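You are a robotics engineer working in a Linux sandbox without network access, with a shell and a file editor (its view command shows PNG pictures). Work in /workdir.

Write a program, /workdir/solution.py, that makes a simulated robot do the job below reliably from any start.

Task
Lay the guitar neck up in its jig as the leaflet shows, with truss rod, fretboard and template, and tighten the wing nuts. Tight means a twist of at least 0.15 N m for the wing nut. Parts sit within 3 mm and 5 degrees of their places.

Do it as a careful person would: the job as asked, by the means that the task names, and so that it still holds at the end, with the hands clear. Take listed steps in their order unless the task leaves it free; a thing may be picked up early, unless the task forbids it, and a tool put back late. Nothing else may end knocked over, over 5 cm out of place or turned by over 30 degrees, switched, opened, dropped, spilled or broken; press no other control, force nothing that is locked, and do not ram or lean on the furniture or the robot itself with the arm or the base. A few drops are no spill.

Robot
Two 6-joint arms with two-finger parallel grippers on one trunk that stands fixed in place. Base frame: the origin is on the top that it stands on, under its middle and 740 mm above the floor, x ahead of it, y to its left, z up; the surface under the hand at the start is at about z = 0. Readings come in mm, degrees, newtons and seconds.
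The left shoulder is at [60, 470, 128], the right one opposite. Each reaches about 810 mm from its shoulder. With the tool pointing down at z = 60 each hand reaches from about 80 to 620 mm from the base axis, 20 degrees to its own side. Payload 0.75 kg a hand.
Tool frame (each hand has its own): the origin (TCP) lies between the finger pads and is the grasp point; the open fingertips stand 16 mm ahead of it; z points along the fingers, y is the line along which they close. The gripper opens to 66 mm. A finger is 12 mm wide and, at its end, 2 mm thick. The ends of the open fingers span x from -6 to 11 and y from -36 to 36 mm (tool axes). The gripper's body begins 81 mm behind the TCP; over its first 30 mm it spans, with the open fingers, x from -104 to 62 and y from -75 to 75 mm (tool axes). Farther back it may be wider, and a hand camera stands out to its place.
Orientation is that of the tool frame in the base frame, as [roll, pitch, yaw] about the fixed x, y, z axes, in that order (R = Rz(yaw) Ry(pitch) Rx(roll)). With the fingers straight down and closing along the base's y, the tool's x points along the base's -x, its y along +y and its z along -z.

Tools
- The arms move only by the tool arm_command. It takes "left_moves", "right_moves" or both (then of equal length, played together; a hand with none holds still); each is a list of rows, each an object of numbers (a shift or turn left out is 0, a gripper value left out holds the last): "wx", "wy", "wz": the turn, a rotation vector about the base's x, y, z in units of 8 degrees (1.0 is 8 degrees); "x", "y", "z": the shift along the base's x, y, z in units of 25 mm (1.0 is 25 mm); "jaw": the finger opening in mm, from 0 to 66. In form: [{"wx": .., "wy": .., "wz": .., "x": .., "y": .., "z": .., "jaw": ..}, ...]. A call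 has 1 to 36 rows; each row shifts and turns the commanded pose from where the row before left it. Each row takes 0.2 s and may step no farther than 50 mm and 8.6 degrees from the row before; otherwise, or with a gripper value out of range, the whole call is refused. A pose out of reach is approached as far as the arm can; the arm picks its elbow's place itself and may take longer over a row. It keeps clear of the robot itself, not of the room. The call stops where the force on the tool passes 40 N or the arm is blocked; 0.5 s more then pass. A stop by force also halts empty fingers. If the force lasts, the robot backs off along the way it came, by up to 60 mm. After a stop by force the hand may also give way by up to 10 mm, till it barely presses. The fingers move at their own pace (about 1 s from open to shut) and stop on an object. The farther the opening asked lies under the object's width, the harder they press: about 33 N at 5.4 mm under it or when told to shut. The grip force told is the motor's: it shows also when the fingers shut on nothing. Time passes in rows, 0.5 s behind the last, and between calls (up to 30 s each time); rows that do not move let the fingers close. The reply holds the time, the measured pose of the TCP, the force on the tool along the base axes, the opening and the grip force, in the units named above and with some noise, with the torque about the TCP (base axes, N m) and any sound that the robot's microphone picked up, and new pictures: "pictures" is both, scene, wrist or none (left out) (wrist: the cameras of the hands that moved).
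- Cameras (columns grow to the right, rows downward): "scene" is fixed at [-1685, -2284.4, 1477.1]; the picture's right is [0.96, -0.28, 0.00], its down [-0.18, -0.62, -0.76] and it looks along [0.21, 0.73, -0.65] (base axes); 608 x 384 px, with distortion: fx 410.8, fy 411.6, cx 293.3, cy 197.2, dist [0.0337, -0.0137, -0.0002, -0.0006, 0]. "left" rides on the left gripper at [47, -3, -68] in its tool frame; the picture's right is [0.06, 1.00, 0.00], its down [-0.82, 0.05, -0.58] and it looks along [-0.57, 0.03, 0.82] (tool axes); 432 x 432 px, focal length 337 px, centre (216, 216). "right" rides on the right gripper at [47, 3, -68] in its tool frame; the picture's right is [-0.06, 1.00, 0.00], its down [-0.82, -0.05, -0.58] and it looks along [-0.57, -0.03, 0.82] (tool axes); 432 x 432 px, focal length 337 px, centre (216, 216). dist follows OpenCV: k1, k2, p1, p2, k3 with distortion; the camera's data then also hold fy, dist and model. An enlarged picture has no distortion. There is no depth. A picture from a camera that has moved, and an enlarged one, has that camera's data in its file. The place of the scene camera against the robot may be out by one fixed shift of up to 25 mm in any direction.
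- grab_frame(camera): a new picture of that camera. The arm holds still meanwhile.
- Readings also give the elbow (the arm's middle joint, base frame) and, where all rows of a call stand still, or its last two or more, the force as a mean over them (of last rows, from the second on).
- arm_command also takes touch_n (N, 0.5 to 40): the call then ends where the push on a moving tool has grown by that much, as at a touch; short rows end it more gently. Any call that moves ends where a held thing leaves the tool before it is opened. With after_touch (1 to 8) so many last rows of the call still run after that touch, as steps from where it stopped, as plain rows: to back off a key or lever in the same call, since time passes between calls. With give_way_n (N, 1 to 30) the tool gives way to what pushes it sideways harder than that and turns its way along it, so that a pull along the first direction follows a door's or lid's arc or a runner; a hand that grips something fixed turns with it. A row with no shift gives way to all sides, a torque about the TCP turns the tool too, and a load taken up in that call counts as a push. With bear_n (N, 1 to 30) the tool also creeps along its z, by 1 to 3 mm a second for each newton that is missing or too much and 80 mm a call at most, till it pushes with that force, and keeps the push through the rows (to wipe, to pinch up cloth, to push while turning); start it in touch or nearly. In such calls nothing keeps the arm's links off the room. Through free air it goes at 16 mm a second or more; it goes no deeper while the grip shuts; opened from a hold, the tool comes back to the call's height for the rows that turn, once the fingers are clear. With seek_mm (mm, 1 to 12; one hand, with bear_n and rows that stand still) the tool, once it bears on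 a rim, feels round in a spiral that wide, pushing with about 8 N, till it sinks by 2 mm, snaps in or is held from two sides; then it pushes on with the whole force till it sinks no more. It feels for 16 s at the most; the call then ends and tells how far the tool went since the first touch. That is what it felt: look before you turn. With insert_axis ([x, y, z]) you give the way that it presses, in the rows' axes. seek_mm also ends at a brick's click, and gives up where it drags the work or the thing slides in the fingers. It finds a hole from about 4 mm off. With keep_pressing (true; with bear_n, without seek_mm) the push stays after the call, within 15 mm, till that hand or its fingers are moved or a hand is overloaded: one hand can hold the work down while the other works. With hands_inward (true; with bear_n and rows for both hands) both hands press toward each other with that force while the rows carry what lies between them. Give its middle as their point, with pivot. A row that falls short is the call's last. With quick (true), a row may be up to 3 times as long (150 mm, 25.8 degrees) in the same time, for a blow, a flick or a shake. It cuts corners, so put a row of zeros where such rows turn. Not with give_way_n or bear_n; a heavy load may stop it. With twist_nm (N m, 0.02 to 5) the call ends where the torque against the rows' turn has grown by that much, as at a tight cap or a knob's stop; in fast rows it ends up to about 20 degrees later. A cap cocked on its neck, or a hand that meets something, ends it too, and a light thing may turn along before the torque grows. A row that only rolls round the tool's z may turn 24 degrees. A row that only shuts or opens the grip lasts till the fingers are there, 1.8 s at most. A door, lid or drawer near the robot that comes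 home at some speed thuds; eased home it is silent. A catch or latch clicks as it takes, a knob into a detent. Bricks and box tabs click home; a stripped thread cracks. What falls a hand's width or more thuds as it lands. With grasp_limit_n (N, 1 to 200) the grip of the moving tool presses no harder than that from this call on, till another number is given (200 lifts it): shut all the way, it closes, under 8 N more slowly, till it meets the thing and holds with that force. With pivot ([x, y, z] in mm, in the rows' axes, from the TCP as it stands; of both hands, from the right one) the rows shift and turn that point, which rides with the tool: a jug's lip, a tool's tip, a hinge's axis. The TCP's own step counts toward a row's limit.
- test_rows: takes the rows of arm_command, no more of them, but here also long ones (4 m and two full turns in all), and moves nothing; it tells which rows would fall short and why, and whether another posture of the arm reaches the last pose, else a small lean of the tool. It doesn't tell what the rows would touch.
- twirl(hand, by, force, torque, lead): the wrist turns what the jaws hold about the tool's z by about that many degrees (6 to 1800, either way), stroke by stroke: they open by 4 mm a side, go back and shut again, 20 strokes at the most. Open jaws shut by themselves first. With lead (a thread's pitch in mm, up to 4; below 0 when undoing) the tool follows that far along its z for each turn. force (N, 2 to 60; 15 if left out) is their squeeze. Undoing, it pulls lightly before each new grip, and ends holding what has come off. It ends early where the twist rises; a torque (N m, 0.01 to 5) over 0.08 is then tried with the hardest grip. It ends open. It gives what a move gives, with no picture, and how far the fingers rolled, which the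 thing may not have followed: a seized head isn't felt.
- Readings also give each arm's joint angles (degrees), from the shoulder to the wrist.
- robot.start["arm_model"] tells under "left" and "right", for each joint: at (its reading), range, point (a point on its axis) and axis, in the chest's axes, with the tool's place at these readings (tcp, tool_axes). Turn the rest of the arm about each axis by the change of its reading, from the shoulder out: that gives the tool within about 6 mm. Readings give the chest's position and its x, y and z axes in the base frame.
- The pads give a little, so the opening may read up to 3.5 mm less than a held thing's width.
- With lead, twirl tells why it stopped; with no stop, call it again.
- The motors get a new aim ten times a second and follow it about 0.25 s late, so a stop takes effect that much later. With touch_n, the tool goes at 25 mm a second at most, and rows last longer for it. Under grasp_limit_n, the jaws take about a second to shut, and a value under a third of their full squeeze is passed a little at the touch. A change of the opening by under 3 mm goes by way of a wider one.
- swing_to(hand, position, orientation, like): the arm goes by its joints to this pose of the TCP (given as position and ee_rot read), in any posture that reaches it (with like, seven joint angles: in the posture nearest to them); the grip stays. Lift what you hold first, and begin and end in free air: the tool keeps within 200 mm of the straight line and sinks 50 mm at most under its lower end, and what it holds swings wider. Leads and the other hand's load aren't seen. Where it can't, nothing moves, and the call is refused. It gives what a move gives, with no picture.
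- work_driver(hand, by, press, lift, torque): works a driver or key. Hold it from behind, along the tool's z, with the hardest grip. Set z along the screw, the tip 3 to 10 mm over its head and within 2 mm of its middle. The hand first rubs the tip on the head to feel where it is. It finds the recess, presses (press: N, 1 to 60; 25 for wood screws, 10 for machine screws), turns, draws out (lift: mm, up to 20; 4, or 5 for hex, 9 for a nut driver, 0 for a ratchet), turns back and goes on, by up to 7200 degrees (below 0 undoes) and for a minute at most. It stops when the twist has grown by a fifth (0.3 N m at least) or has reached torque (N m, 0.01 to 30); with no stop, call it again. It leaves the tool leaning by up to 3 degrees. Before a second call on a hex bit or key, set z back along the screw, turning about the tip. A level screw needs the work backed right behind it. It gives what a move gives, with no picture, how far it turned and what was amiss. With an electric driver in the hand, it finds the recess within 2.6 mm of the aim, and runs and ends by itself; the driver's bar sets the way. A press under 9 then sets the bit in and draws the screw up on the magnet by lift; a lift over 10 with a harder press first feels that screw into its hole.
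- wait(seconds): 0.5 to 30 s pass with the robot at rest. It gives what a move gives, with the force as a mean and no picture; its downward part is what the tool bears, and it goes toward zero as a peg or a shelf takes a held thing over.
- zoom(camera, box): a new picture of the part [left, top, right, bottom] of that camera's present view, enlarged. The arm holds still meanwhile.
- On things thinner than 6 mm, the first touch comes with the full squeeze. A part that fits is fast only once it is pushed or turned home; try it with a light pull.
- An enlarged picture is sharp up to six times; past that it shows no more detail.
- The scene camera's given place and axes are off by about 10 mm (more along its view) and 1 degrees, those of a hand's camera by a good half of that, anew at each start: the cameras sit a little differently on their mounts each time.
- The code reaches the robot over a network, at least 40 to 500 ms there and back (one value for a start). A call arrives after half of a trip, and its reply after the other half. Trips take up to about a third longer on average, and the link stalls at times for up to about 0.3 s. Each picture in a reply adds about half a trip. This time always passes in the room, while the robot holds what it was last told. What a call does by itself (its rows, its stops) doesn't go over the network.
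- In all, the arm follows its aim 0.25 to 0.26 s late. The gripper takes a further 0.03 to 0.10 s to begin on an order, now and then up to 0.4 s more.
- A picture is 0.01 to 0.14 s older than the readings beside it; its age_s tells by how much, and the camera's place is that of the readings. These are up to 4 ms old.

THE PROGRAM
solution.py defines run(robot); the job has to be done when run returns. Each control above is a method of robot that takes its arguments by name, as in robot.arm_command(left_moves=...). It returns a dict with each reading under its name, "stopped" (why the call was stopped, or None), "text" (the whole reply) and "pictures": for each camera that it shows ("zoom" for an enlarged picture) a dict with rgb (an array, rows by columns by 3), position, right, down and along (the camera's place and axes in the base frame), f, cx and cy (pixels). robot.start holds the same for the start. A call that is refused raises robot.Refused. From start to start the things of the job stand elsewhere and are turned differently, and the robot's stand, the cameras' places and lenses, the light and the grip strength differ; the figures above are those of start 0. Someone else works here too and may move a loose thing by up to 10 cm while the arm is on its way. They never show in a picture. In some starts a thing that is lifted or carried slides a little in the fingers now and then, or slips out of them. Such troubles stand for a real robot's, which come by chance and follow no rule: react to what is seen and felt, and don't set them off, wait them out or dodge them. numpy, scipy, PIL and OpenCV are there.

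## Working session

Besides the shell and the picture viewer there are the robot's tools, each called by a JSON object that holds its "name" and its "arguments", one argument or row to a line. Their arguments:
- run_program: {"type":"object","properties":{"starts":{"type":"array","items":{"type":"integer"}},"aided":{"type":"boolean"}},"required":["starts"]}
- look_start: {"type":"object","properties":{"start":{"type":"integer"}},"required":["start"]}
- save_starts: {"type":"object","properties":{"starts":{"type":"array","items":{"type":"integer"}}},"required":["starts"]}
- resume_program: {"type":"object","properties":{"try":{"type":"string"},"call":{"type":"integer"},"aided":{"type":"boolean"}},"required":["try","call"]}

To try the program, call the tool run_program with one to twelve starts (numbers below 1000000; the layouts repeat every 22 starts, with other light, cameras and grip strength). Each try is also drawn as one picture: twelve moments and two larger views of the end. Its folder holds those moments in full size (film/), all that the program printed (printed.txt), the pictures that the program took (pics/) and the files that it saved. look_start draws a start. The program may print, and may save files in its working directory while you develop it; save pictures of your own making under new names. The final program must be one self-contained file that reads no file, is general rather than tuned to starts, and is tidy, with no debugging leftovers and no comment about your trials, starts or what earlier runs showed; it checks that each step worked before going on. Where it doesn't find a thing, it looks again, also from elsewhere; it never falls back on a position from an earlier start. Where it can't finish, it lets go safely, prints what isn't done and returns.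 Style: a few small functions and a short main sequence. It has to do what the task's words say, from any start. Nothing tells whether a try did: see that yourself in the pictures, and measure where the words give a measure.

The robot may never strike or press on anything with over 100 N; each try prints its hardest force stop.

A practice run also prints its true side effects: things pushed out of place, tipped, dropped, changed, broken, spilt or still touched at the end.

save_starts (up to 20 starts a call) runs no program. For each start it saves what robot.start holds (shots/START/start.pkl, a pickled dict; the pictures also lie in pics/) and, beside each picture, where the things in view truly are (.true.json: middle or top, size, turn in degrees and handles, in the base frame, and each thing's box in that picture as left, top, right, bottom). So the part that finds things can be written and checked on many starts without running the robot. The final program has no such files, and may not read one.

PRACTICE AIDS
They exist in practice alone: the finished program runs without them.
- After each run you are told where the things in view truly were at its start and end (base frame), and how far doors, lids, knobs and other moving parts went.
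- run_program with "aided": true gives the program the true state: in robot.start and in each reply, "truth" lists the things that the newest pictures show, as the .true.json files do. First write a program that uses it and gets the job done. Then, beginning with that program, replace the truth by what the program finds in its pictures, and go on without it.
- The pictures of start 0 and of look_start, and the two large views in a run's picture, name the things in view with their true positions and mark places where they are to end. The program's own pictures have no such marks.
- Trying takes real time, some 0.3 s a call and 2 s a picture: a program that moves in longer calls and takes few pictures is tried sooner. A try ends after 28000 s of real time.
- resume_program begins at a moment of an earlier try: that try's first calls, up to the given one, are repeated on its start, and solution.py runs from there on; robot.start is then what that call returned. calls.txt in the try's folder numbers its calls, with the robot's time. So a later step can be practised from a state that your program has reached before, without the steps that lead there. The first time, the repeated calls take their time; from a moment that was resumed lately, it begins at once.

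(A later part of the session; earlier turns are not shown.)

{"name": "resume_program", "arguments": {
  "try": "013_start2",
  "call": 318,
  "aided": true
}}

```text
start 2: the program ran to its end; ended at 1150 s after 305 calls; force stops 11, the hardest at 61 N; side effects: none; picture: runs/014_start2/film.png
truly, at the start (base frame, mm): routed neck blank middle [227.0, -75.0, 13.0], turned -87.0 degrees; truss rod middle [459.0, 142.0, 17.0], turned -90.0 degrees; locating pin middle [388.0, -433.0, 22.0], turned 91.0 degrees; drilled fretboard middle [522.0, 142.0, 15.0], turned -90.0 degrees; peghead template middle [495.0, -343.0, 15.0], turned -87.0 degrees; clamp bar middle [514.0, -152.0, 8.0], turned -87.0 degrees; clamp bar middle [553.0, -213.0, 8.0], turned 102.0 degrees; fretboard rest middle [497.0, 142.0, 6.0], turned -90.0 degrees; pin block middle [366.0, -433.0, 9.0], turned -89.0 degrees; leaflet middle [698.0, 73.0, 133.0], turned -89.0 degrees; upper cross brace middle [368.0, 505.0, 8.0], turned 0.0 degrees
truly, at the end (base frame, mm): routed neck blank middle [368.0, -37.0, 31.0], turned -90.0 degrees; drilled fretboard middle [368.0, 55.0, 43.0], turned -90.0 degrees; peghead template middle [367.0, -267.0, 37.0], turned -90.0 degrees; clamp bar middle [368.0, -30.0, 54.0], turned 90.0 degrees; wing nut middle [251.0, 64.0, 9.0], turned 11.0 degrees; pin block middle [370.0, -433.0, 9.0], turned -90.0 degrees; fretboard rest middle [497.0, 142.0, 6.0], turned -90.0 degrees; template rest middle [496.0, -342.0, 6.0], turned -87.0 degrees; leaflet middle [698.0, 73.0, 133.0], turned -89.0 degrees
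 stopped in row 5 (left hand): the force on the tool passed its limit at 47 N (the readings are from after the stop); the commanded pose is now the measured one
[618 1141s] NOTE arm_command None stops so far: 10, the hardest at 61 N
[618 1141s] jaw 34 tool [260.87  58.24  17.68] give [-0.17 -0.01  0.11  0.   -0.    0.  ] F [0.1, -1.4, 0.4] M [0.07, 0.03, 0.03] w 33.9
[619 1144s] NOTE arm_command None stops so far: 10, the hardest at 61 N
[619 1144s] lift 45.0 tool [272.8   34.99  68.79] give [  7.49 -19.13 -13.65   0.25   0.16  -0.1 ] F [-4.2, 8.6, -0.7] M [-0.07, -0.01, 0.06] w 33.9
[620 1145s] NOTE arm_command None left hand out of reach, approached as far as the arm can: row 5 (row 5: the arm is stretched; short by 6.0 mm and 0.0 degrees) / stops so far: 10, the hardest at 61 N
[621 1148s] NOTE swing_to None stops so far: 10, the hardest at 61 N
[622 1148s] search 0.85:245,61,14 0.29:216,27,-102 0.28:300,6,111 0.28:300,-21,111 0.27:299,-77,-74 0.26:299,-44,-102
[622 1148s] locate nut 0 (244.9,61.2,0.0 yaw 13.93 tilt 0.00) 
[622 1148s] RECOVERED nut 0
Traceback (most recent call last):
  File "solution.py", line 1665, in run
    try: fit_nuts(world, arms)
         ~~~~~~~~^^^^^^^^^^^^^
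  File "solution.py", line 1511, in fit_nuts
    started = [(start_nut(world, arms, nut, seat), nut) for nut, seat in in_turn(world, arms, NUTS, NUT_SEATS)]
                ~~~~~~~~~^^^^^^^^^^^^^^^^^^^^^^^^
  File "solution.py", line 1585, in new
    r = old(*a, **k); after(r, *a, **k); return r
  File "solution.py", line 1445, in start_nut
    arm = present(world, arms, nut, seat)[0]
          ~~~~~~~^^^^^^^^^^^^^^^^^^^^^^^^
  File "solution.py", line 1359, in present
    move_to(world, arms, load, middle_spots(world, load))
    ~~~~~~~^^^^^^^^^^^^^^^^^^^^^^^^^^^^^^^^^^^^^^^^^^^^^^
  File "solution.py", line 1585, in new
    r = old(*a, **k); after(r, *a, **k); return r
  File "solution.py", line 1317, in move_to
    way = fetch(world, arms, part, places)
  File "solution.py", line 1163, in fetch
    raise Trouble(f'{part} cannot be picked up')
<run_path>.Trouble: nut 0 cannot be picked up
[623 1150s] NOTE arm_command stopped in row 5 (left hand): the force on the tool passed its limit at 55 N (the readings are from after the stop); the commanded pose is now the measured one stops so far: 11, the hardest at 61 N / stopped in row 5 (left hand): the force on the tool passed its limit at 55 N (the readings are from after the stop); the commanded pose is now the measured one
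```

```bash
cd /workdir; grep -v "NOTE.*None stops so far" runs/014_start2/printed.txt | cut -c1-200 | grep -v -E "^\[[0-9]+ [0-9]+s\] plan" | head -150
```

```text
resumed at 571.8
[321 576s] look left jig:0.76
[321 576s] sweep 0.58 [0 0] 0
[321 576s]     TRUE nut 1 [347.0, 354.0, 9.0] yaw -150.0 tilt 0 z [0.0, 18.0] est (344.6,351.3,-0.0 yaw 30.47 tilt 0.00)
[323 579s] look left jig:0.68
[323 579s] sweep 0.55 [ 2 -2] 0
[323 579s]     TRUE nut 1 [347.0, 354.0, 9.0] yaw -150.0 tilt 0 z [0.0, 18.0] est (343.7,351.5,-0.0 yaw 30.47 tilt 0.00)
[325 583s] settle left [-0.43  0.01 -0.   -0.01  0.11 -0.15] lag [-0.11  0.13 -0.07 -0.3   0.19  0.12]
[326 585s] lower 20.1 tool [344.45 351.33  18.89] give [ 0.27 -0.38 -0.58  0.01 -0.04  0.16] F [0.6, 0.2, 2.5] M [0.02, 0.04, -0.04] w 33.7
[327 587s] jaw 0 tool [343.06 351.84  17.7 ] give [-1.13  0.13 -1.78  0.09  0.24  0.17] F [0.0, 0.0, 4.0] M [-0.05, -0.03, 0.0] w 13.0
[328 589s] lift 45.0 tool [343.95 351.62  63.42] give [ -7.31   0.78 -11.21   0.7    2.04   0.04] F [-0.6, -0.2, -3.8] M [-0.03, -0.06, 0.04] w 13.0
[328 589s] TAKE nut 1 True
[332 594s] look left jig:0.75 neck:0.07 board:0.03 bar 1:0.02 nut 1:0.48 nut 1 in hand moved [-0.93  0.08 -1.9   0.17 -1.14  0.67]
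[332 594s]     TRUE nut 1 [415.0, 172.0, 106.0] yaw -91.0 tilt 1 z [97.0, 115.0] est (410.2,168.6,98.5 yaw 88.79 tilt 1.40)
[333 597s] settle left [-0.22 -1.67  3.14  0.1  -0.32  0.22] lag [-0.4   0.26  0.35  0.01 -0.19 -0.51]
[334 597s] look left jig:0.63 neck:0.06 board:0.03 bar 1:0.03 nut 1:0.24 nut 1 in hand moved [ 0. -0. -0. -0. -0. -0.]
[334 597s] relook left nut 1:0.27 nut 1 in hand moved [0. 0. 0. 0. 0. 0.]
[334 597s]     TRUE nut 1 [414.0, 172.0, 84.0] yaw -90.0 tilt 1 z [75.0, 93.0] est (409.7,168.5,76.3 yaw 89.57 tilt 0.25)
[335 597s] look left jig:0.20 neck:0.14 board:0.55 bar 1:0.05 nut 1:0.27 nut 1 in hand moved [ 0.02  0.   -0.01  0.   -0.01  0.  ]
[335 597s] relook left nut 1:0.27 nut 1 in hand moved [0. 0. 0. 0. 0. 0.]
[335 597s]     TRUE nut 1 [414.0, 172.0, 84.0] yaw -90.0 tilt 1 z [74.0, 93.0] est (409.8,168.1,76.1 yaw 89.56 tilt 0.22)
[337 603s] settle left [-0.06  0.08  0.58  0.01 -0.28 -0.21] lag [-0.3   0.42 -0.   -0.08  0.14 -0.31]
[338 605s] lower 7.4 tool [409.89 166.6   86.54] give [-0.14 -0.56 -0.35 -0.1   0.08  0.07] F [2.2, -0.9, 4.5] M [0.14, 0.04, 0.01] w 13.0
[338 605s] INSERT nut 1 True [ 0.56 -0.2   1.32 -0.28 -0.1   0.24]
[339 608s] TURN nut 1 0.2 False z 5.6 tool [409.91 167.9   85.09] give [ 0.17 -0.25  1.45 -0.15 -0.2   0.99] F [0.3, 1.1, 4.1] M [0.21, 0.1, 0.04] w 13.0 roll 154.3
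[341 614s] settle left [-0.02 -0.56 -0.21  0.17  0.13 -0.02] lag [-0.37  0.21  0.3  -0.03 -0.15 -0.38]
[342 618s] TURN nut 1 0.2 False z 5.1 tool [409.9  167.94  84.96] give [ 0.18  0.31  1.3   0.05 -0.11  0.71] F [-1.5, 2.1, 4.6] M [-0.06, -0.02, 0.02] w 13.1 roll 154.6
[344 623s] settle left [ 0.48  0.33 -0.41 -0.14  0.11  0.14] lag [-0.22  0.16  0.3  -0.23 -0.09 -0.32]
[345 626s] TURN nut 1 0.2 False z 4.6 tool [409.8  167.84  84.36] give [ 0.58  1.11  1.    0.08 -0.02  0.84] F [-1.2, 2.7, 5.8] M [0.12, -0.06, 0.03] w 13.1 roll 154.6
[347 632s] settle left [-0.22 -0.35  0.27  0.1  -0.16  0.06] lag [-0.35  0.2   0.28 -0.04 -0.06 -0.57]
[348 635s] TURN nut 1 0.2 False z 4.1 tool [409.6  167.93  83.59] give [-0.32  0.51 -1.6   0.21  0.05  1.19] F [-1.8, 1.9, 2.6] M [-0.03, -0.03, 0.1] w 13.1 roll 154.3
[350 640s] settle left [ 0.08  1.02  0.19 -0.25  0.13  0.04] lag [-0.13  0.37  0.05 -0.33  0.07 -0.3 ]
[351 644s] TURN nut 1 0.2 False z 3.6 tool [409.5  167.73  82.79] give [-0.11  1.71 -2.    0.09  0.38  0.81] F [-1.1, 1.0, 3.4] M [0.02, -0.07, 0.08] w 13.2 roll 154.8
[353 649s] settle left [ 0.28 -0.45 -0.73  0.19 -0.18 -0.14] lag [-0.26  0.24  0.11 -0.05  0.15 -0.38]
[354 652s] TURN nut 1 0.2 False z 3.1 tool [410.11 167.62  83.18] give [ 0.67  0.11 -2.    0.06 -0.11  1.06] F [0.7, 1.0, 2.1] M [0.1, 0.1, 0.08] w 13.4 roll 154.3
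[356 657s] settle left [-0.53 -0.27  0.79 -0.13  0.21 -0.01] lag [-0.23  0.29  0.2  -0.3  -0.06 -0.26]
[357 661s] TURN nut 1 0.2 False z 2.6 tool [409.21 167.94  81.18] give [-1.02  0.61 -2.01  0.18  0.37  1.18] F [0.7, 1.1, 4.2] M [-0.01, -0.08, 0.07] w 12.4 roll 154.1
[359 667s] settle left [ 0.87 -0.17  0.38  0.02 -0.04 -0.05] lag [-0.19  0.18  0.45 -0.26 -0.18 -0.18]
[360 670s] TURN nut 1 0.2 False z 2.1 tool [411.52 167.72  81.37] give [ 2.69  0.51 -1.69 -0.29 -0.22  1.12] F [4.0, -0.8, 0.0] M [0.09, 0.07, 0.09] w 12.4 roll 154.4
[362 675s] settle left [-0.82  0.44 -0.73 -0.05  0.09 -0.05] lag [-0.18  0.28  0.13 -0.36  0.   -0.08]
[363 678s] TURN nut 1 0.2 False z 1.6 tool [409.31 167.93  82.19] give [-1.22  1.31 -1.91  0.19  0.37  0.64] F [-0.8, 0.5, 3.6] M [0.04, -0.16, 0.07] w 12.5 roll 154.5
[365 683s] settle left [ 0.77 -0.76 -0.23  0.22 -0.09  0.06] lag [-0.28  0.02  0.51 -0.12 -0.19 -0.32]
[366 687s] TURN nut 1 0.2 False z 1.1 tool [410.51 167.82  81.68] give [ 1.58  0.01 -1.9  -0.03 -0.08  0.95] F [0.3, -0.2, 0.0] M [0.03, -0.19, 0.13] w 12.1 roll 154.5
[367 689s] jaw 54 tool [408.81 167.61  81.61] give [-0.13 -0.18 -2.    0.01  0.42  0.34] F [1.5, -0.8, 2.7] M [0.07, 0.05, 0.02] w 53.5
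[368 689s] look left jig:0.02 neck:0.78 board:0.02 bar 1:0.05
[368 689s] sweep 0.50 [-3  1] -20
[368 689s]     TRUE nut 1 [414.0, 170.0, 72.0] yaw 145.0 tilt 0 z [63.0, 81.0] est (409.9,167.2,63.2 yaw -34.50 tilt 0.04)
[368 689s] ON STUD nut 1 True z 1.4 TRUE bar 1 [368.0, 171.0, 60.0] yaw -90.0 tilt 9 z [43.0, 77.0] est (363.5,167.1,45.7 yaw 89.84 tilt 0.13)
[369 691s] jaw 34 tool [409.15 167.8   79.7 ] give [-0.71  0.71 -4.02  0.38  0.63  0.25] F [-1.0, -0.2, 1.4] M [0.0, 0.04, 0.05] w 33.5
[370 693s] lift 45.0 tool [409.57 166.87 123.28] give [ -4.41  -0.51 -17.17   1.48   2.07  -0.12] F [-0.2, 0.4, -4.0] M [-0.02, -0.1, 0.02] w 33.5
[371 694s] CHECKPOINT started nut 1 cpu 11
[373 697s] look left jig:0.55
[373 697s] sweep 0.54 [-2 -5] -24
[373 697s]     TRUE nut 2 [248.0, 339.0, 9.0] yaw -100.0 tilt 0 z [0.0, 18.0] est (245.5,337.2,-0.0 yaw 80.46 tilt 0.00)
[375 700s] look left jig:1.00
[375 700s] sweep 0.59 [0 0] 0
[375 700s]     TRUE nut 2 [248.0, 339.0, 9.0] yaw -100.0 tilt 0 z [0.0, 18.0] est (245.5,337.2,-0.0 yaw 80.46 tilt 0.00)
[377 702s] look left 
[377 702s] sweep 0.57 [-2 -2] 0
[377 702s]     TRUE nut 2 [248.0, 339.0, 9.0] yaw -100.0 tilt 0 z [0.0, 18.0] est (245.2,337.6,-0.0 yaw 80.46 tilt 0.00)
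[381 710s] settle left [ 0.86  0.55  0.14  0.11  0.03 -0.04] lag [-0.27  0.02  0.03 -0.14  0.03 -0.11]
[382 712s] lower 20.0 tool [244.66 336.85  19.72] give [-0.2  -0.57  0.18 -0.11  0.19  0.03] F [1.3, -0.2, 3.4] M [0.01, 0.05, -0.04] w 33.6
[383 714s] jaw 0 tool [244.26 337.26  18.82] give [-0.6  -0.16 -0.72  0.01  0.27  0.03] F [2.3, 0.2, 3.6] M [-0.02, 0.05, -0.03] w 13.3
[384 716s] lift 45.0 tool [244.99 336.06  66.86] give [-6.67  2.11 -7.18  0.9   1.48  0.03] F [-1.2, 0.4, -3.8] M [-0.06, -0.05, 0.06] w 13.3
[384 716s] TAKE nut 2 True
[388 722s] look left jig:1.00 board:0.08 bar 1:0.03 nut 2:0.47 nut 2 in hand moved [ 0.16  0.03 -1.45 -0.33 -2.29  0.99]
[388 722s]     TRUE nut 2 [322.0, 168.0, 107.0] yaw 88.0 tilt 1 z [98.0, 116.0] est (317.2,166.6,98.6 yaw -91.53 tilt 2.52)
[389 725s] settle left [ 0.23 -0.31  1.91 -0.26 -0.31  0.21] lag [-0.31  0.33 -0.03 -0.06  0.16 -0.39]
[390 725s] look left jig:1.00 board:0.03 bar 1:0.04 nut 2:0.27 nut 2 in hand moved [ 0. -0.  0. -0. -0. -0.]
[390 725s] relook left nut 2:0.30 nut 2 in hand moved [0. 0. 0. 0. 0. 0.]
[390 725s]     TRUE nut 2 [322.0, 170.0, 86.0] yaw 89.0 tilt 2 z [77.0, 96.0] est (317.3,167.9,77.7 yaw -90.43 tilt 0.37)
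[391 725s] look left jig:1.00 bar 1:0.08 nut 2:0.24 nut 2 in hand moved [ 0.  0.  0.  0. -0.  0.]
[391 725s] relook left nut 2:0.24 nut 2 in hand moved [0. 0. 0. 0. 0. 0.]
[391 725s]     TRUE nut 2 [321.0, 170.0, 86.0] yaw 89.0 tilt 2 z [76.0, 95.0] est (317.2,167.8,77.2 yaw -90.42 tilt 0.38)
[392 730s] settle left [ 0.39 -0.09 -0.07 -0.01  0.15 -0.06] lag [-0.22  0.22  0.12 -0.19  0.03 -0.18]
[393 732s] lower 8.1 tool [317.87 168.9   94.69] give [ 0.51 -0.61  6.78 -0.5  -0.3   0.01] F [0.2, 1.7, 15.0] M [0.15, 0.25, -0.05] w 13.2
[394 740s] felt tool [318.88 167.44  93.78] give [ 1.51 -2.11  5.89 -1.1  -0.8   0.54] F [-0.5, 2.4, 10.4] M [-0.09, 0.04, 0.07] w 13.1
[394 740s] INSERT nut 2 False [ 2.27  1.47  7.39  0.96 -1.06  0.62]
[395 742s] lift 25.0 tool [319.33 166.9  118.56] give [ -4.87   1.62 -14.73   1.36   1.49   0.01] F [0.0, 0.5, -4.3] M [-0.03, -0.02, -0.07] w 13.1
[396 742s] look left jig:0.53 board:0.06 bar 1:0.03 nut 2:0.16 nut 2 in hand moved [ 0.  0. -0.  0. -0.  0.]
[396 742s] relook left nut 2:0.15 nut 2 in hand moved [0. 0. 0. 0. 0. 0.]
[396 742s]     TRUE nut 2 [324.0, 168.0, 110.0] yaw 87.0 tilt 0 z [101.0, 119.0] est (319.4,164.8,100.4 yaw -89.62 tilt 1.37)
[397 746s] settle left [-0.26 -0.    0.88 -0.2  -0.1   0.01] lag [-0.22  0.44 -0.01 -0.24  0.15 -0.17]
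[398 746s] look left jig:1.00 board:0.03 bar 1:0.04 nut 2:0.23 nut 2 in hand moved [ 0. -0.  0. -0. -0. -0.]
[398 746s] relook left nut 2:0.22 nut 2 in hand moved [0. 0. 0. 0. 0. 0.]
[398 746s]     TRUE nut 2 [323.0, 170.0, 88.0] yaw 86.0 tilt 2 z [79.0, 98.0] est (318.3,167.5,78.4 yaw -90.12 tilt 0.20)
[399 746s] look left jig:0.87 bar 1:0.08 nut 2:0.24 nut 2 in hand moved [ 0.  0. -0.  0. -0.  0.]
[399 746s] relook left nut 2:0.21 nut 2 in hand moved [0. 0. 0. 0. 0. 0.]
[399 746s]     TRUE nut 2 [322.0, 170.0, 87.0] yaw 86.0 tilt 2 z [77.0, 96.0] est (317.6,167.7,77.1 yaw -90.05 tilt 0.25)
[403 756s] settle left [-0.02 -0.17 -0.39  0.05  0.01 -0.06] lag [-0.2   0.27  0.17 -0.19  0.05 -0.15]
[404 758s] lower 8.4 tool [318.39 169.09  93.61] give [ 0.63 -0.43  5.89 -0.23 -0.3   0.14] F [0.4, 0.8, 13.9] M [0.16, 0.21, -0.04] w 13.1
[405 766s] felt tool [317.63 169.43  85.02] give [-0.13 -0.17 -2.73 -0.12 -0.3   0.55] F [0.8, 0.6, -1.0] M [-0.24, -0.15, 0.1] w 13.0
[405 766s] INSERT nut 2 True [-0.01 -0.01 -1.4   0.32 -0.12  0.6 ]
[406 770s] TURN nut 2 0.2 False z 5.6 tool [317.31 169.19  84.56] give [-0.31 -0.76 -0.33 -0.36 -0.04  0.96] F [0.8, 0.9, 3.0] M [0.01, -0.02, 0.11] w 12.8 roll 154.2
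[408 774s] settle left [-0.01  0.51 -0.7  -0.02  0.21 -0.03] lag [-0.07  0.21  0.11 -0.38  0.04  0.08]
[409 778s] TURN nut 2 0.2 False z 5.1 tool [317.67 168.51  84.1 ] give [ 0.    1.48 -0.    0.11  0.28  0.98] F [0.7, 1.6, 6.9] M [0.13, 0.03, 0.09] w 12.4 roll 154.2
[411 784s] settle left [-0.31 -0.66  0.19  0.19 -0.09  0.11] lag [-0.26  0.12  0.27 -0.16 -0.12 -0.31]
[412 787s] TURN nut 2 0.2 False z 4.6 tool [317.67 168.51  83.71] give [-0.31  0.29  0.99  0.26  0.11  0.59] F [-0.8, 2.0, 5.2] M [0.19, -0.05, 0.04] w 12.2 roll 154.6
[414 793s] settle left [-0.11  0.02  0.09 -0.   -0.01  0.  ] lag [-0.28  0.15  0.25 -0.15 -0.11 -0.33]
[415 796s] TURN nut 2 0.2 False z 4.1 tool [318.07 168.12  84.  ] give [ 0.29  0.59 -1.3   0.08 -0.03  0.87] F [-0.3, 1.7, 0.4] M [-0.07, -0.18, 0.08] w 12.3 roll 154.5
[417 801s] settle left [ 0.48 -0.39  0.4   0.04  0.08 -0.1 ] lag [-0.24  0.03  0.51 -0.19 -0.33 -0.18]
[418 804s] TURN nut 2 0.2 False z 3.6 tool [319.58 167.71  81.5 ] give [ 2.4  -0.23 -3.   -0.05 -0.08  1.19] F [0.6, 0.0, -1.4] M [-0.13, -0.31, 0.07] w 12.8 roll 154.2
[420 809s] settle left [-0.41  0.63 -0.03 -0.08 -0.2  -0.19] lag [-0.28  0.27  0.16 -0.09 -0.03 -0.07]
[421 812s] TURN nut 2 0.2 False z 3.1 tool [317.37 168.41  82.52] give [-0.7   1.49 -1.91  0.39  0.16  0.74] F [-1.1, 4.1, 3.3] M [0.01, -0.09, 0.1] w 12.4 roll 154.3
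[425 821s] settle left [-0.02  0.42 -0.02 -0.13 -0.06 -0.13] lag [-0.08  0.14  0.44 -0.29 -0.31  0.2 ]
[426 825s] TURN nut 2 0.2 False z 2.6 tool [317.37 168.41  82.32] give [-0.3   1.07 -1.6   0.28  0.27  0.59] F [-1.0, 3.0, 2.9] M [-0.04, -0.01, 0.1] w 12.6 roll 154.3
[428 830s] settle left [-0.82 -0.46 -0.62  0.06 -0.14 -0.05] lag [-0.29  0.15  0.29 -0.13 -0.12 -0.02]
[429 833s] TURN nut 2 0.2 False z 2.1 tool [318.38 168.3   82.01] give [-0.11  0.28 -2.    0.13  0.06  0.3 ] F [-1.0, 3.2, 0.8] M [-0.07, -0.21, 0.07] w 12.3 roll 154.7
[431 838s] settle left [ 0.58  0.71  0.2  -0.09  0.03  0.17] lag [-0.12  0.23  0.23 -0.22 -0.08  0.02]
[432 842s] TURN nut 2 0.2 False z 1.6 tool [317.58 168.42  81.4 ] give [ 0.5   1.58 -1.7   0.13  0.06  0.65] F [-1.1, 3.0, 0.7] M [-0.05, -0.22, 0.05] w 12.4 roll 154.5
[434 847s] settle left [-0.52 -0.28  0.41 -0.05  0.12  0.11] lag [-0.14  0.25  0.27 -0.36 -0.19 -0.06]
[435 850s] TURN nut 2 0.2 False z 1.1 tool [317.78 168.52  81.5 ] give [-0.41  0.69 -1.4   0.17  0.15  0.75] F [0.0, 1.4, 2.3] M [0.11, -0.11, 0.02] w 12.1 roll 154.3
[436 851s] jaw 54 tool [316.98 167.91  80.52] give [-1.2   0.08 -2.4  -0.02  0.46  0.35] F [0.8, -0.7, 1.5] M [0.03, 0.11, 0.01] w 53.9
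[437 851s] look left jig:0.61 board:0.71 bar 1:0.07
[437 851s] sweep 0.45 [-2  0] -24
[437 851s]     TRUE nut 2 [322.0, 170.0, 72.0] yaw -45.0 tilt 0 z [63.0, 81.0] est (317.9,167.8,63.0 yaw 132.83 tilt 0.07)
[437 851s] ON STUD nut 2 True z 1.2 TRUE bar 1 [367.0, 171.0, 54.0] yaw -90.0 tilt 0 z [46.0, 62.0] est (363.5,167.0,45.8 yaw 89.84 tilt 0.13)
[438 854s] jaw 34 tool [317.23 167.51  80.59] give [-1.6   0.18 -2.7   0.11  0.51  0.35] F [-1.5, 0.2, -0.5] M [-0.04, -0.1, -0.06] w 33.9
[439 856s] lift 45.0 tool [316.46 167.14 125.89] give [ -5.69   1.56 -13.99   1.37   1.69  -0.11] F [-0.3, -0.4, -3.5] M [-0.04, -0.11, 0.01] w 33.9
[440 857s] CHECKPOINT started nut 2 cpu 25
[442 860s] look left 
[442 860s] sweep 0.49 [-2 -6] 4
[442 860s]     TRUE nut 0 [196.0, 405.0, 9.0] yaw 90.0 tilt 0 z [0.0, 18.0] est (192.7,402.9,-0.0 yaw 92.72 tilt 0.00)
[443 863s] NOTE arm_command None left hand out of reach, approached as far as the arm can: row 3 (row 3: the arm would meet the robot's body; short by 12.0 mm and 1.0 degrees)
[444 863s] look left 
[444 863s] sweep 0.54 [ 0 -1] -4
[444 863s]     TRUE nut 0 [196.0, 405.0, 9.0] yaw 90.0 tilt 0 z [0.0, 18.0] est (192.7,403.1,-0.0 yaw 88.72 tilt 0.00)
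[446 867s] NOTE arm_command None left hand out of reach, approached as far as the arm can: row 4 (row 4: the arm would meet the robot's body; short by 4.0 mm and 1.0 degrees)
[447 868s] NOTE arm_command None left hand out of reach, approached as far as the arm can: row 5 (row 5: the arm would meet the robot's body; short by 5.0 mm and 1.0 degrees)
[448 870s] NOTE arm_command None left hand out of reach, approached as far as the arm can: row 5 (row 5: the arm would meet the robot's body; short by 3.0 mm and 0.0 degrees)
[448 870s] settle left [-3.91 -0.59 -4.75  0.37  0.71  0.62] lag [-0.63 -7.41 -3.72  0.07  8.73 -5.4 ]
[449 871s] NOTE arm_command None left hand out of reach, approached as far as the arm can: row 2 (row 2: the arm would meet the robot's body; short by 4.0 mm and 0.0 degrees)
[449 871s] lower 24.9 tool [196.36 397.75  43.79] give [ 2.04 -0.35 26.26 -0.31 -0.33 -0.23] F [1.4, 0.4, 3.0] M [0.07, 0.03, -0.07] w 34.0
[450 873s] jaw 0 tool [196.06 397.95  43.3 ] give [ 1.67 -0.06 25.81 -0.2  -0.15 -0.25] F [0.1, 0.9, 2.6] M [0.06, -0.03, -0.05] w 0.2
[450 873s] TAKE nut 0 False
[451 874s] jaw 34 tool [195.76 398.15  42.81] give [ 1.29  0.26 25.34  0.01  0.02 -0.19] F [1.0, 0.0, 2.4] M [-0.02, 0.02, -0.1] w 33.9
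[452 877s] lift 45.0 tool [206.71 389.38 112.39] give [ 8.2  -6.35 14.59  0.94  0.24 -0.52] F [-1.8, -0.3, -4.0] M [-0.05, -0.1, 0.02] w 33.9
[455 880s] search 0.94:277,448,125 0.73:193,403,-88 0.68:306,313,-144 0.64:147,412,-137 0.55:114,379,-137 0.53:160,436,-95
[455 880s] locate nut 0 (193.2,402.9,0.0 yaw -88.39 tilt 0.00) 
[455 880s] RECOVERED nut 0
[457 883s] look left 
[457 883s] sweep 0.53 [-2 -1] 0
[457 883s]     TRUE nut 0 [196.0, 405.0, 9.0] yaw 90.0 tilt 0 z [0.0, 18.0] est (192.6,403.1,0.0 yaw -88.39 tilt 0.00)
[458 885s] NOTE arm_command None left hand out of reach, approached as far as the arm can: row 3 (row 3: the arm would meet the robot's body; short by 21.0 mm and 2.0 degrees)
[459 885s] look left 
[459 885s] sweep 0.55 [0 0] 0
[459 885s]     TRUE nut 0 [196.0, 405.0, 9.0] yaw 90.0 tilt 0 z [0.0, 18.0] est (192.6,403.1,0.0 yaw -88.39 tilt 0.00)
[463 893s] settle left [-3.21  0.84 -2.51  0.19  0.42  0.4 ] lag [ 0.17 -2.99 -6.86  1.07 10.76 -0.8 ]
[464 894s] NOTE arm_command None left hand out of reach, approached as far as the arm can: row 2 (row 2: the arm would meet the robot's body; short by 3.0 mm and 0.0 degrees)
[464 894s] lower 22.6 tool [194.98 396.6   41.55] give [ 0.66 -0.5  23.01 -0.1  -0.2  -0.21] F [0.6, 0.1, 2.1] M [0.07, 0.03, -0.07] w 33.7
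```

View /workdir/runs/014_start2/film.png

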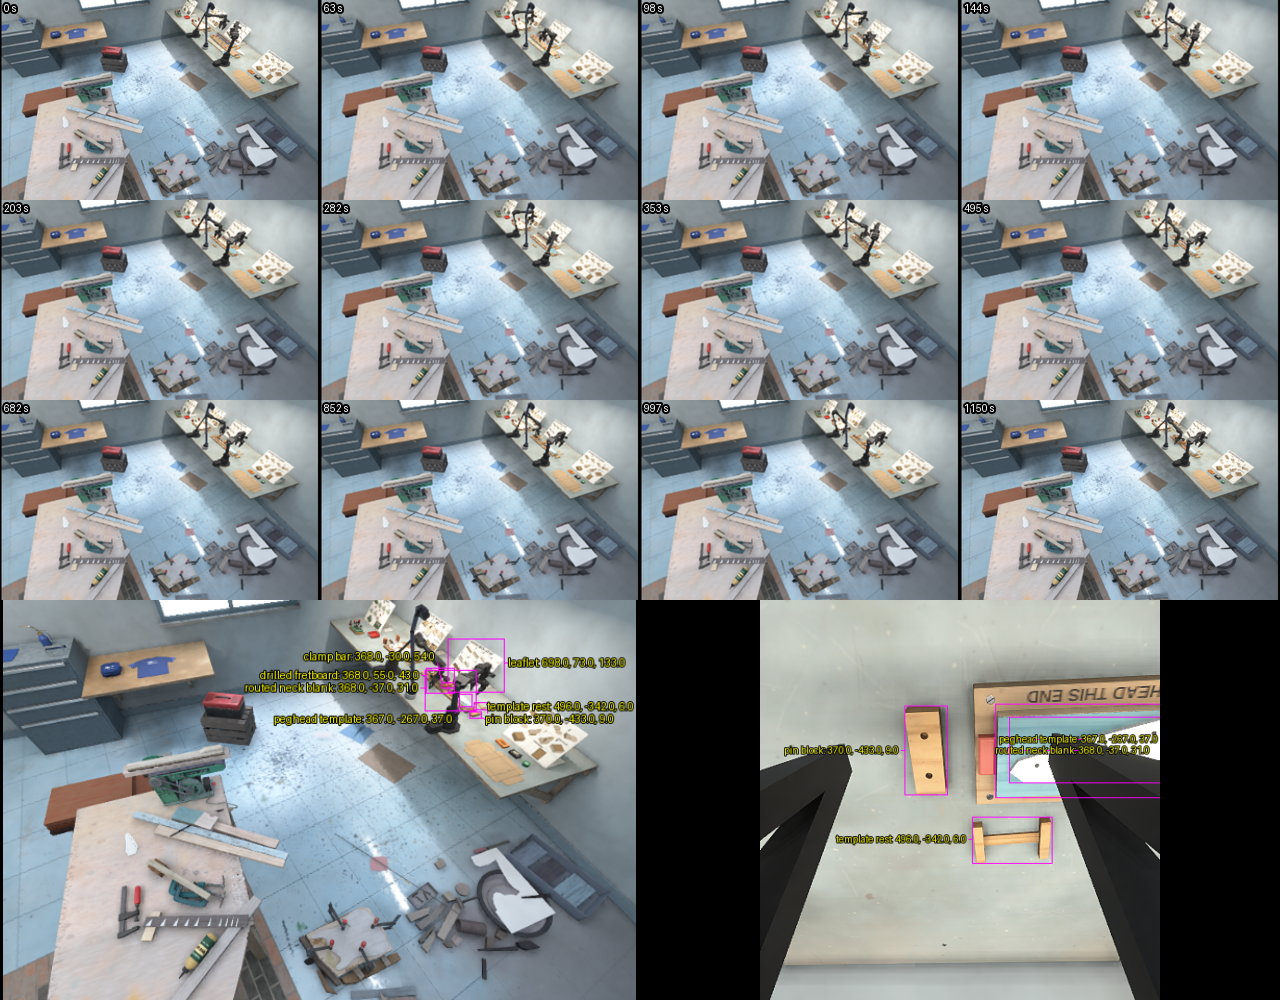

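```bash
cd /workdir; ls; wc -l src/*.py dev/*.py; cat build.sh; ls runs
```

```text
__pycache__
build.sh
dev
ed.py
lk.py
mont.py
ov.py
pics
runs
shots
solution.py
src
src_bak_013
start0
tab.py
   128 src/a_geometry.py
   233 src/b_shapes.py
   237 src/c_vision.py
   141 src/d_world.py
   209 src/e_arm.py
    91 src/f_find.py
   125 src/g_take.py
   206 src/h_place.py
    90 src/i_nuts.py
    77 src/j_main.py
    65 dev/align.py
    59 dev/ba.py
    71 dev/base.py
    24 dev/data.py
   107 dev/dbg.py
    11 dev/e1.py
    49 dev/e2.py
    14 dev/e3.py
    27 dev/e4.py
    25 dev/e5.py
    25 dev/e6.py
    25 dev/e7.py
    46 dev/fake.py
    36 dev/lib.py
    16 dev/plot.py
    31 dev/shapes0.py
     1 dev/starts.py
    21 dev/sv.py
     7 dev/t1.py
    11 dev/t10.py
    13 dev/t2.py
    16 dev/t3.py
    18 dev/t4.py
    24 dev/t5.py
    12 dev/t6.py
    32 dev/t7.py
    56 dev/t8.py
    12 dev/t9.py
    12 dev/u1.py
    28 dev/u2.py
    19 dev/u3.py
    69 dev/u4.py
    16 dev/u5.py
    13 dev/u6.py
    10 dev/v1.py
    25 dev/v2.py
    15 dev/v3.py
    12 dev/v4.py
    14 dev/v5.py
    98 dev/vis.py
     4 dev/w1.py
    10 dev/w2.py
    16 dev/w3.py
     8 dev/w4.py
     7 dev/w5.py
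    27 dev/x1.py
    43 dev/x2.py
    42 dev/x3.py
     7 dev/x4.py
     7 dev/y1.py
    12 dev/y2.py
    14 dev/y3.py
     6 dev/y4.py
  2925 total
#!/bin/bash
# usage: build.sh [extra dev files]
cd /workdir; python3 - "$@" <<'P'
import glob,sys
parts=[open(f).read().strip('\n') for f in sorted(glob.glob('src/[a-z]_*.py'))+sys.argv[1:]]
open('solution.py','w').write('\n\n\n'.join(parts)+'\n')
P
python3 -m py_compile solution.py && wc -l solution.py
002_start1
004_start0
005_start0
005_start1
005_start10
005_start2
005_start3
005_start4
005_start5
005_start6
005_start7
005_start8
005_start9
006_start0
006_start22
006_start44
006_start66
007_start2
008_start2
008_start5
009_start2
009_start5
010_start2
011_start2
011_start5
012_start0
012_start2
012_start4
012_start8
013_start0
013_start1
013_start12
013_start2
014_start2
```

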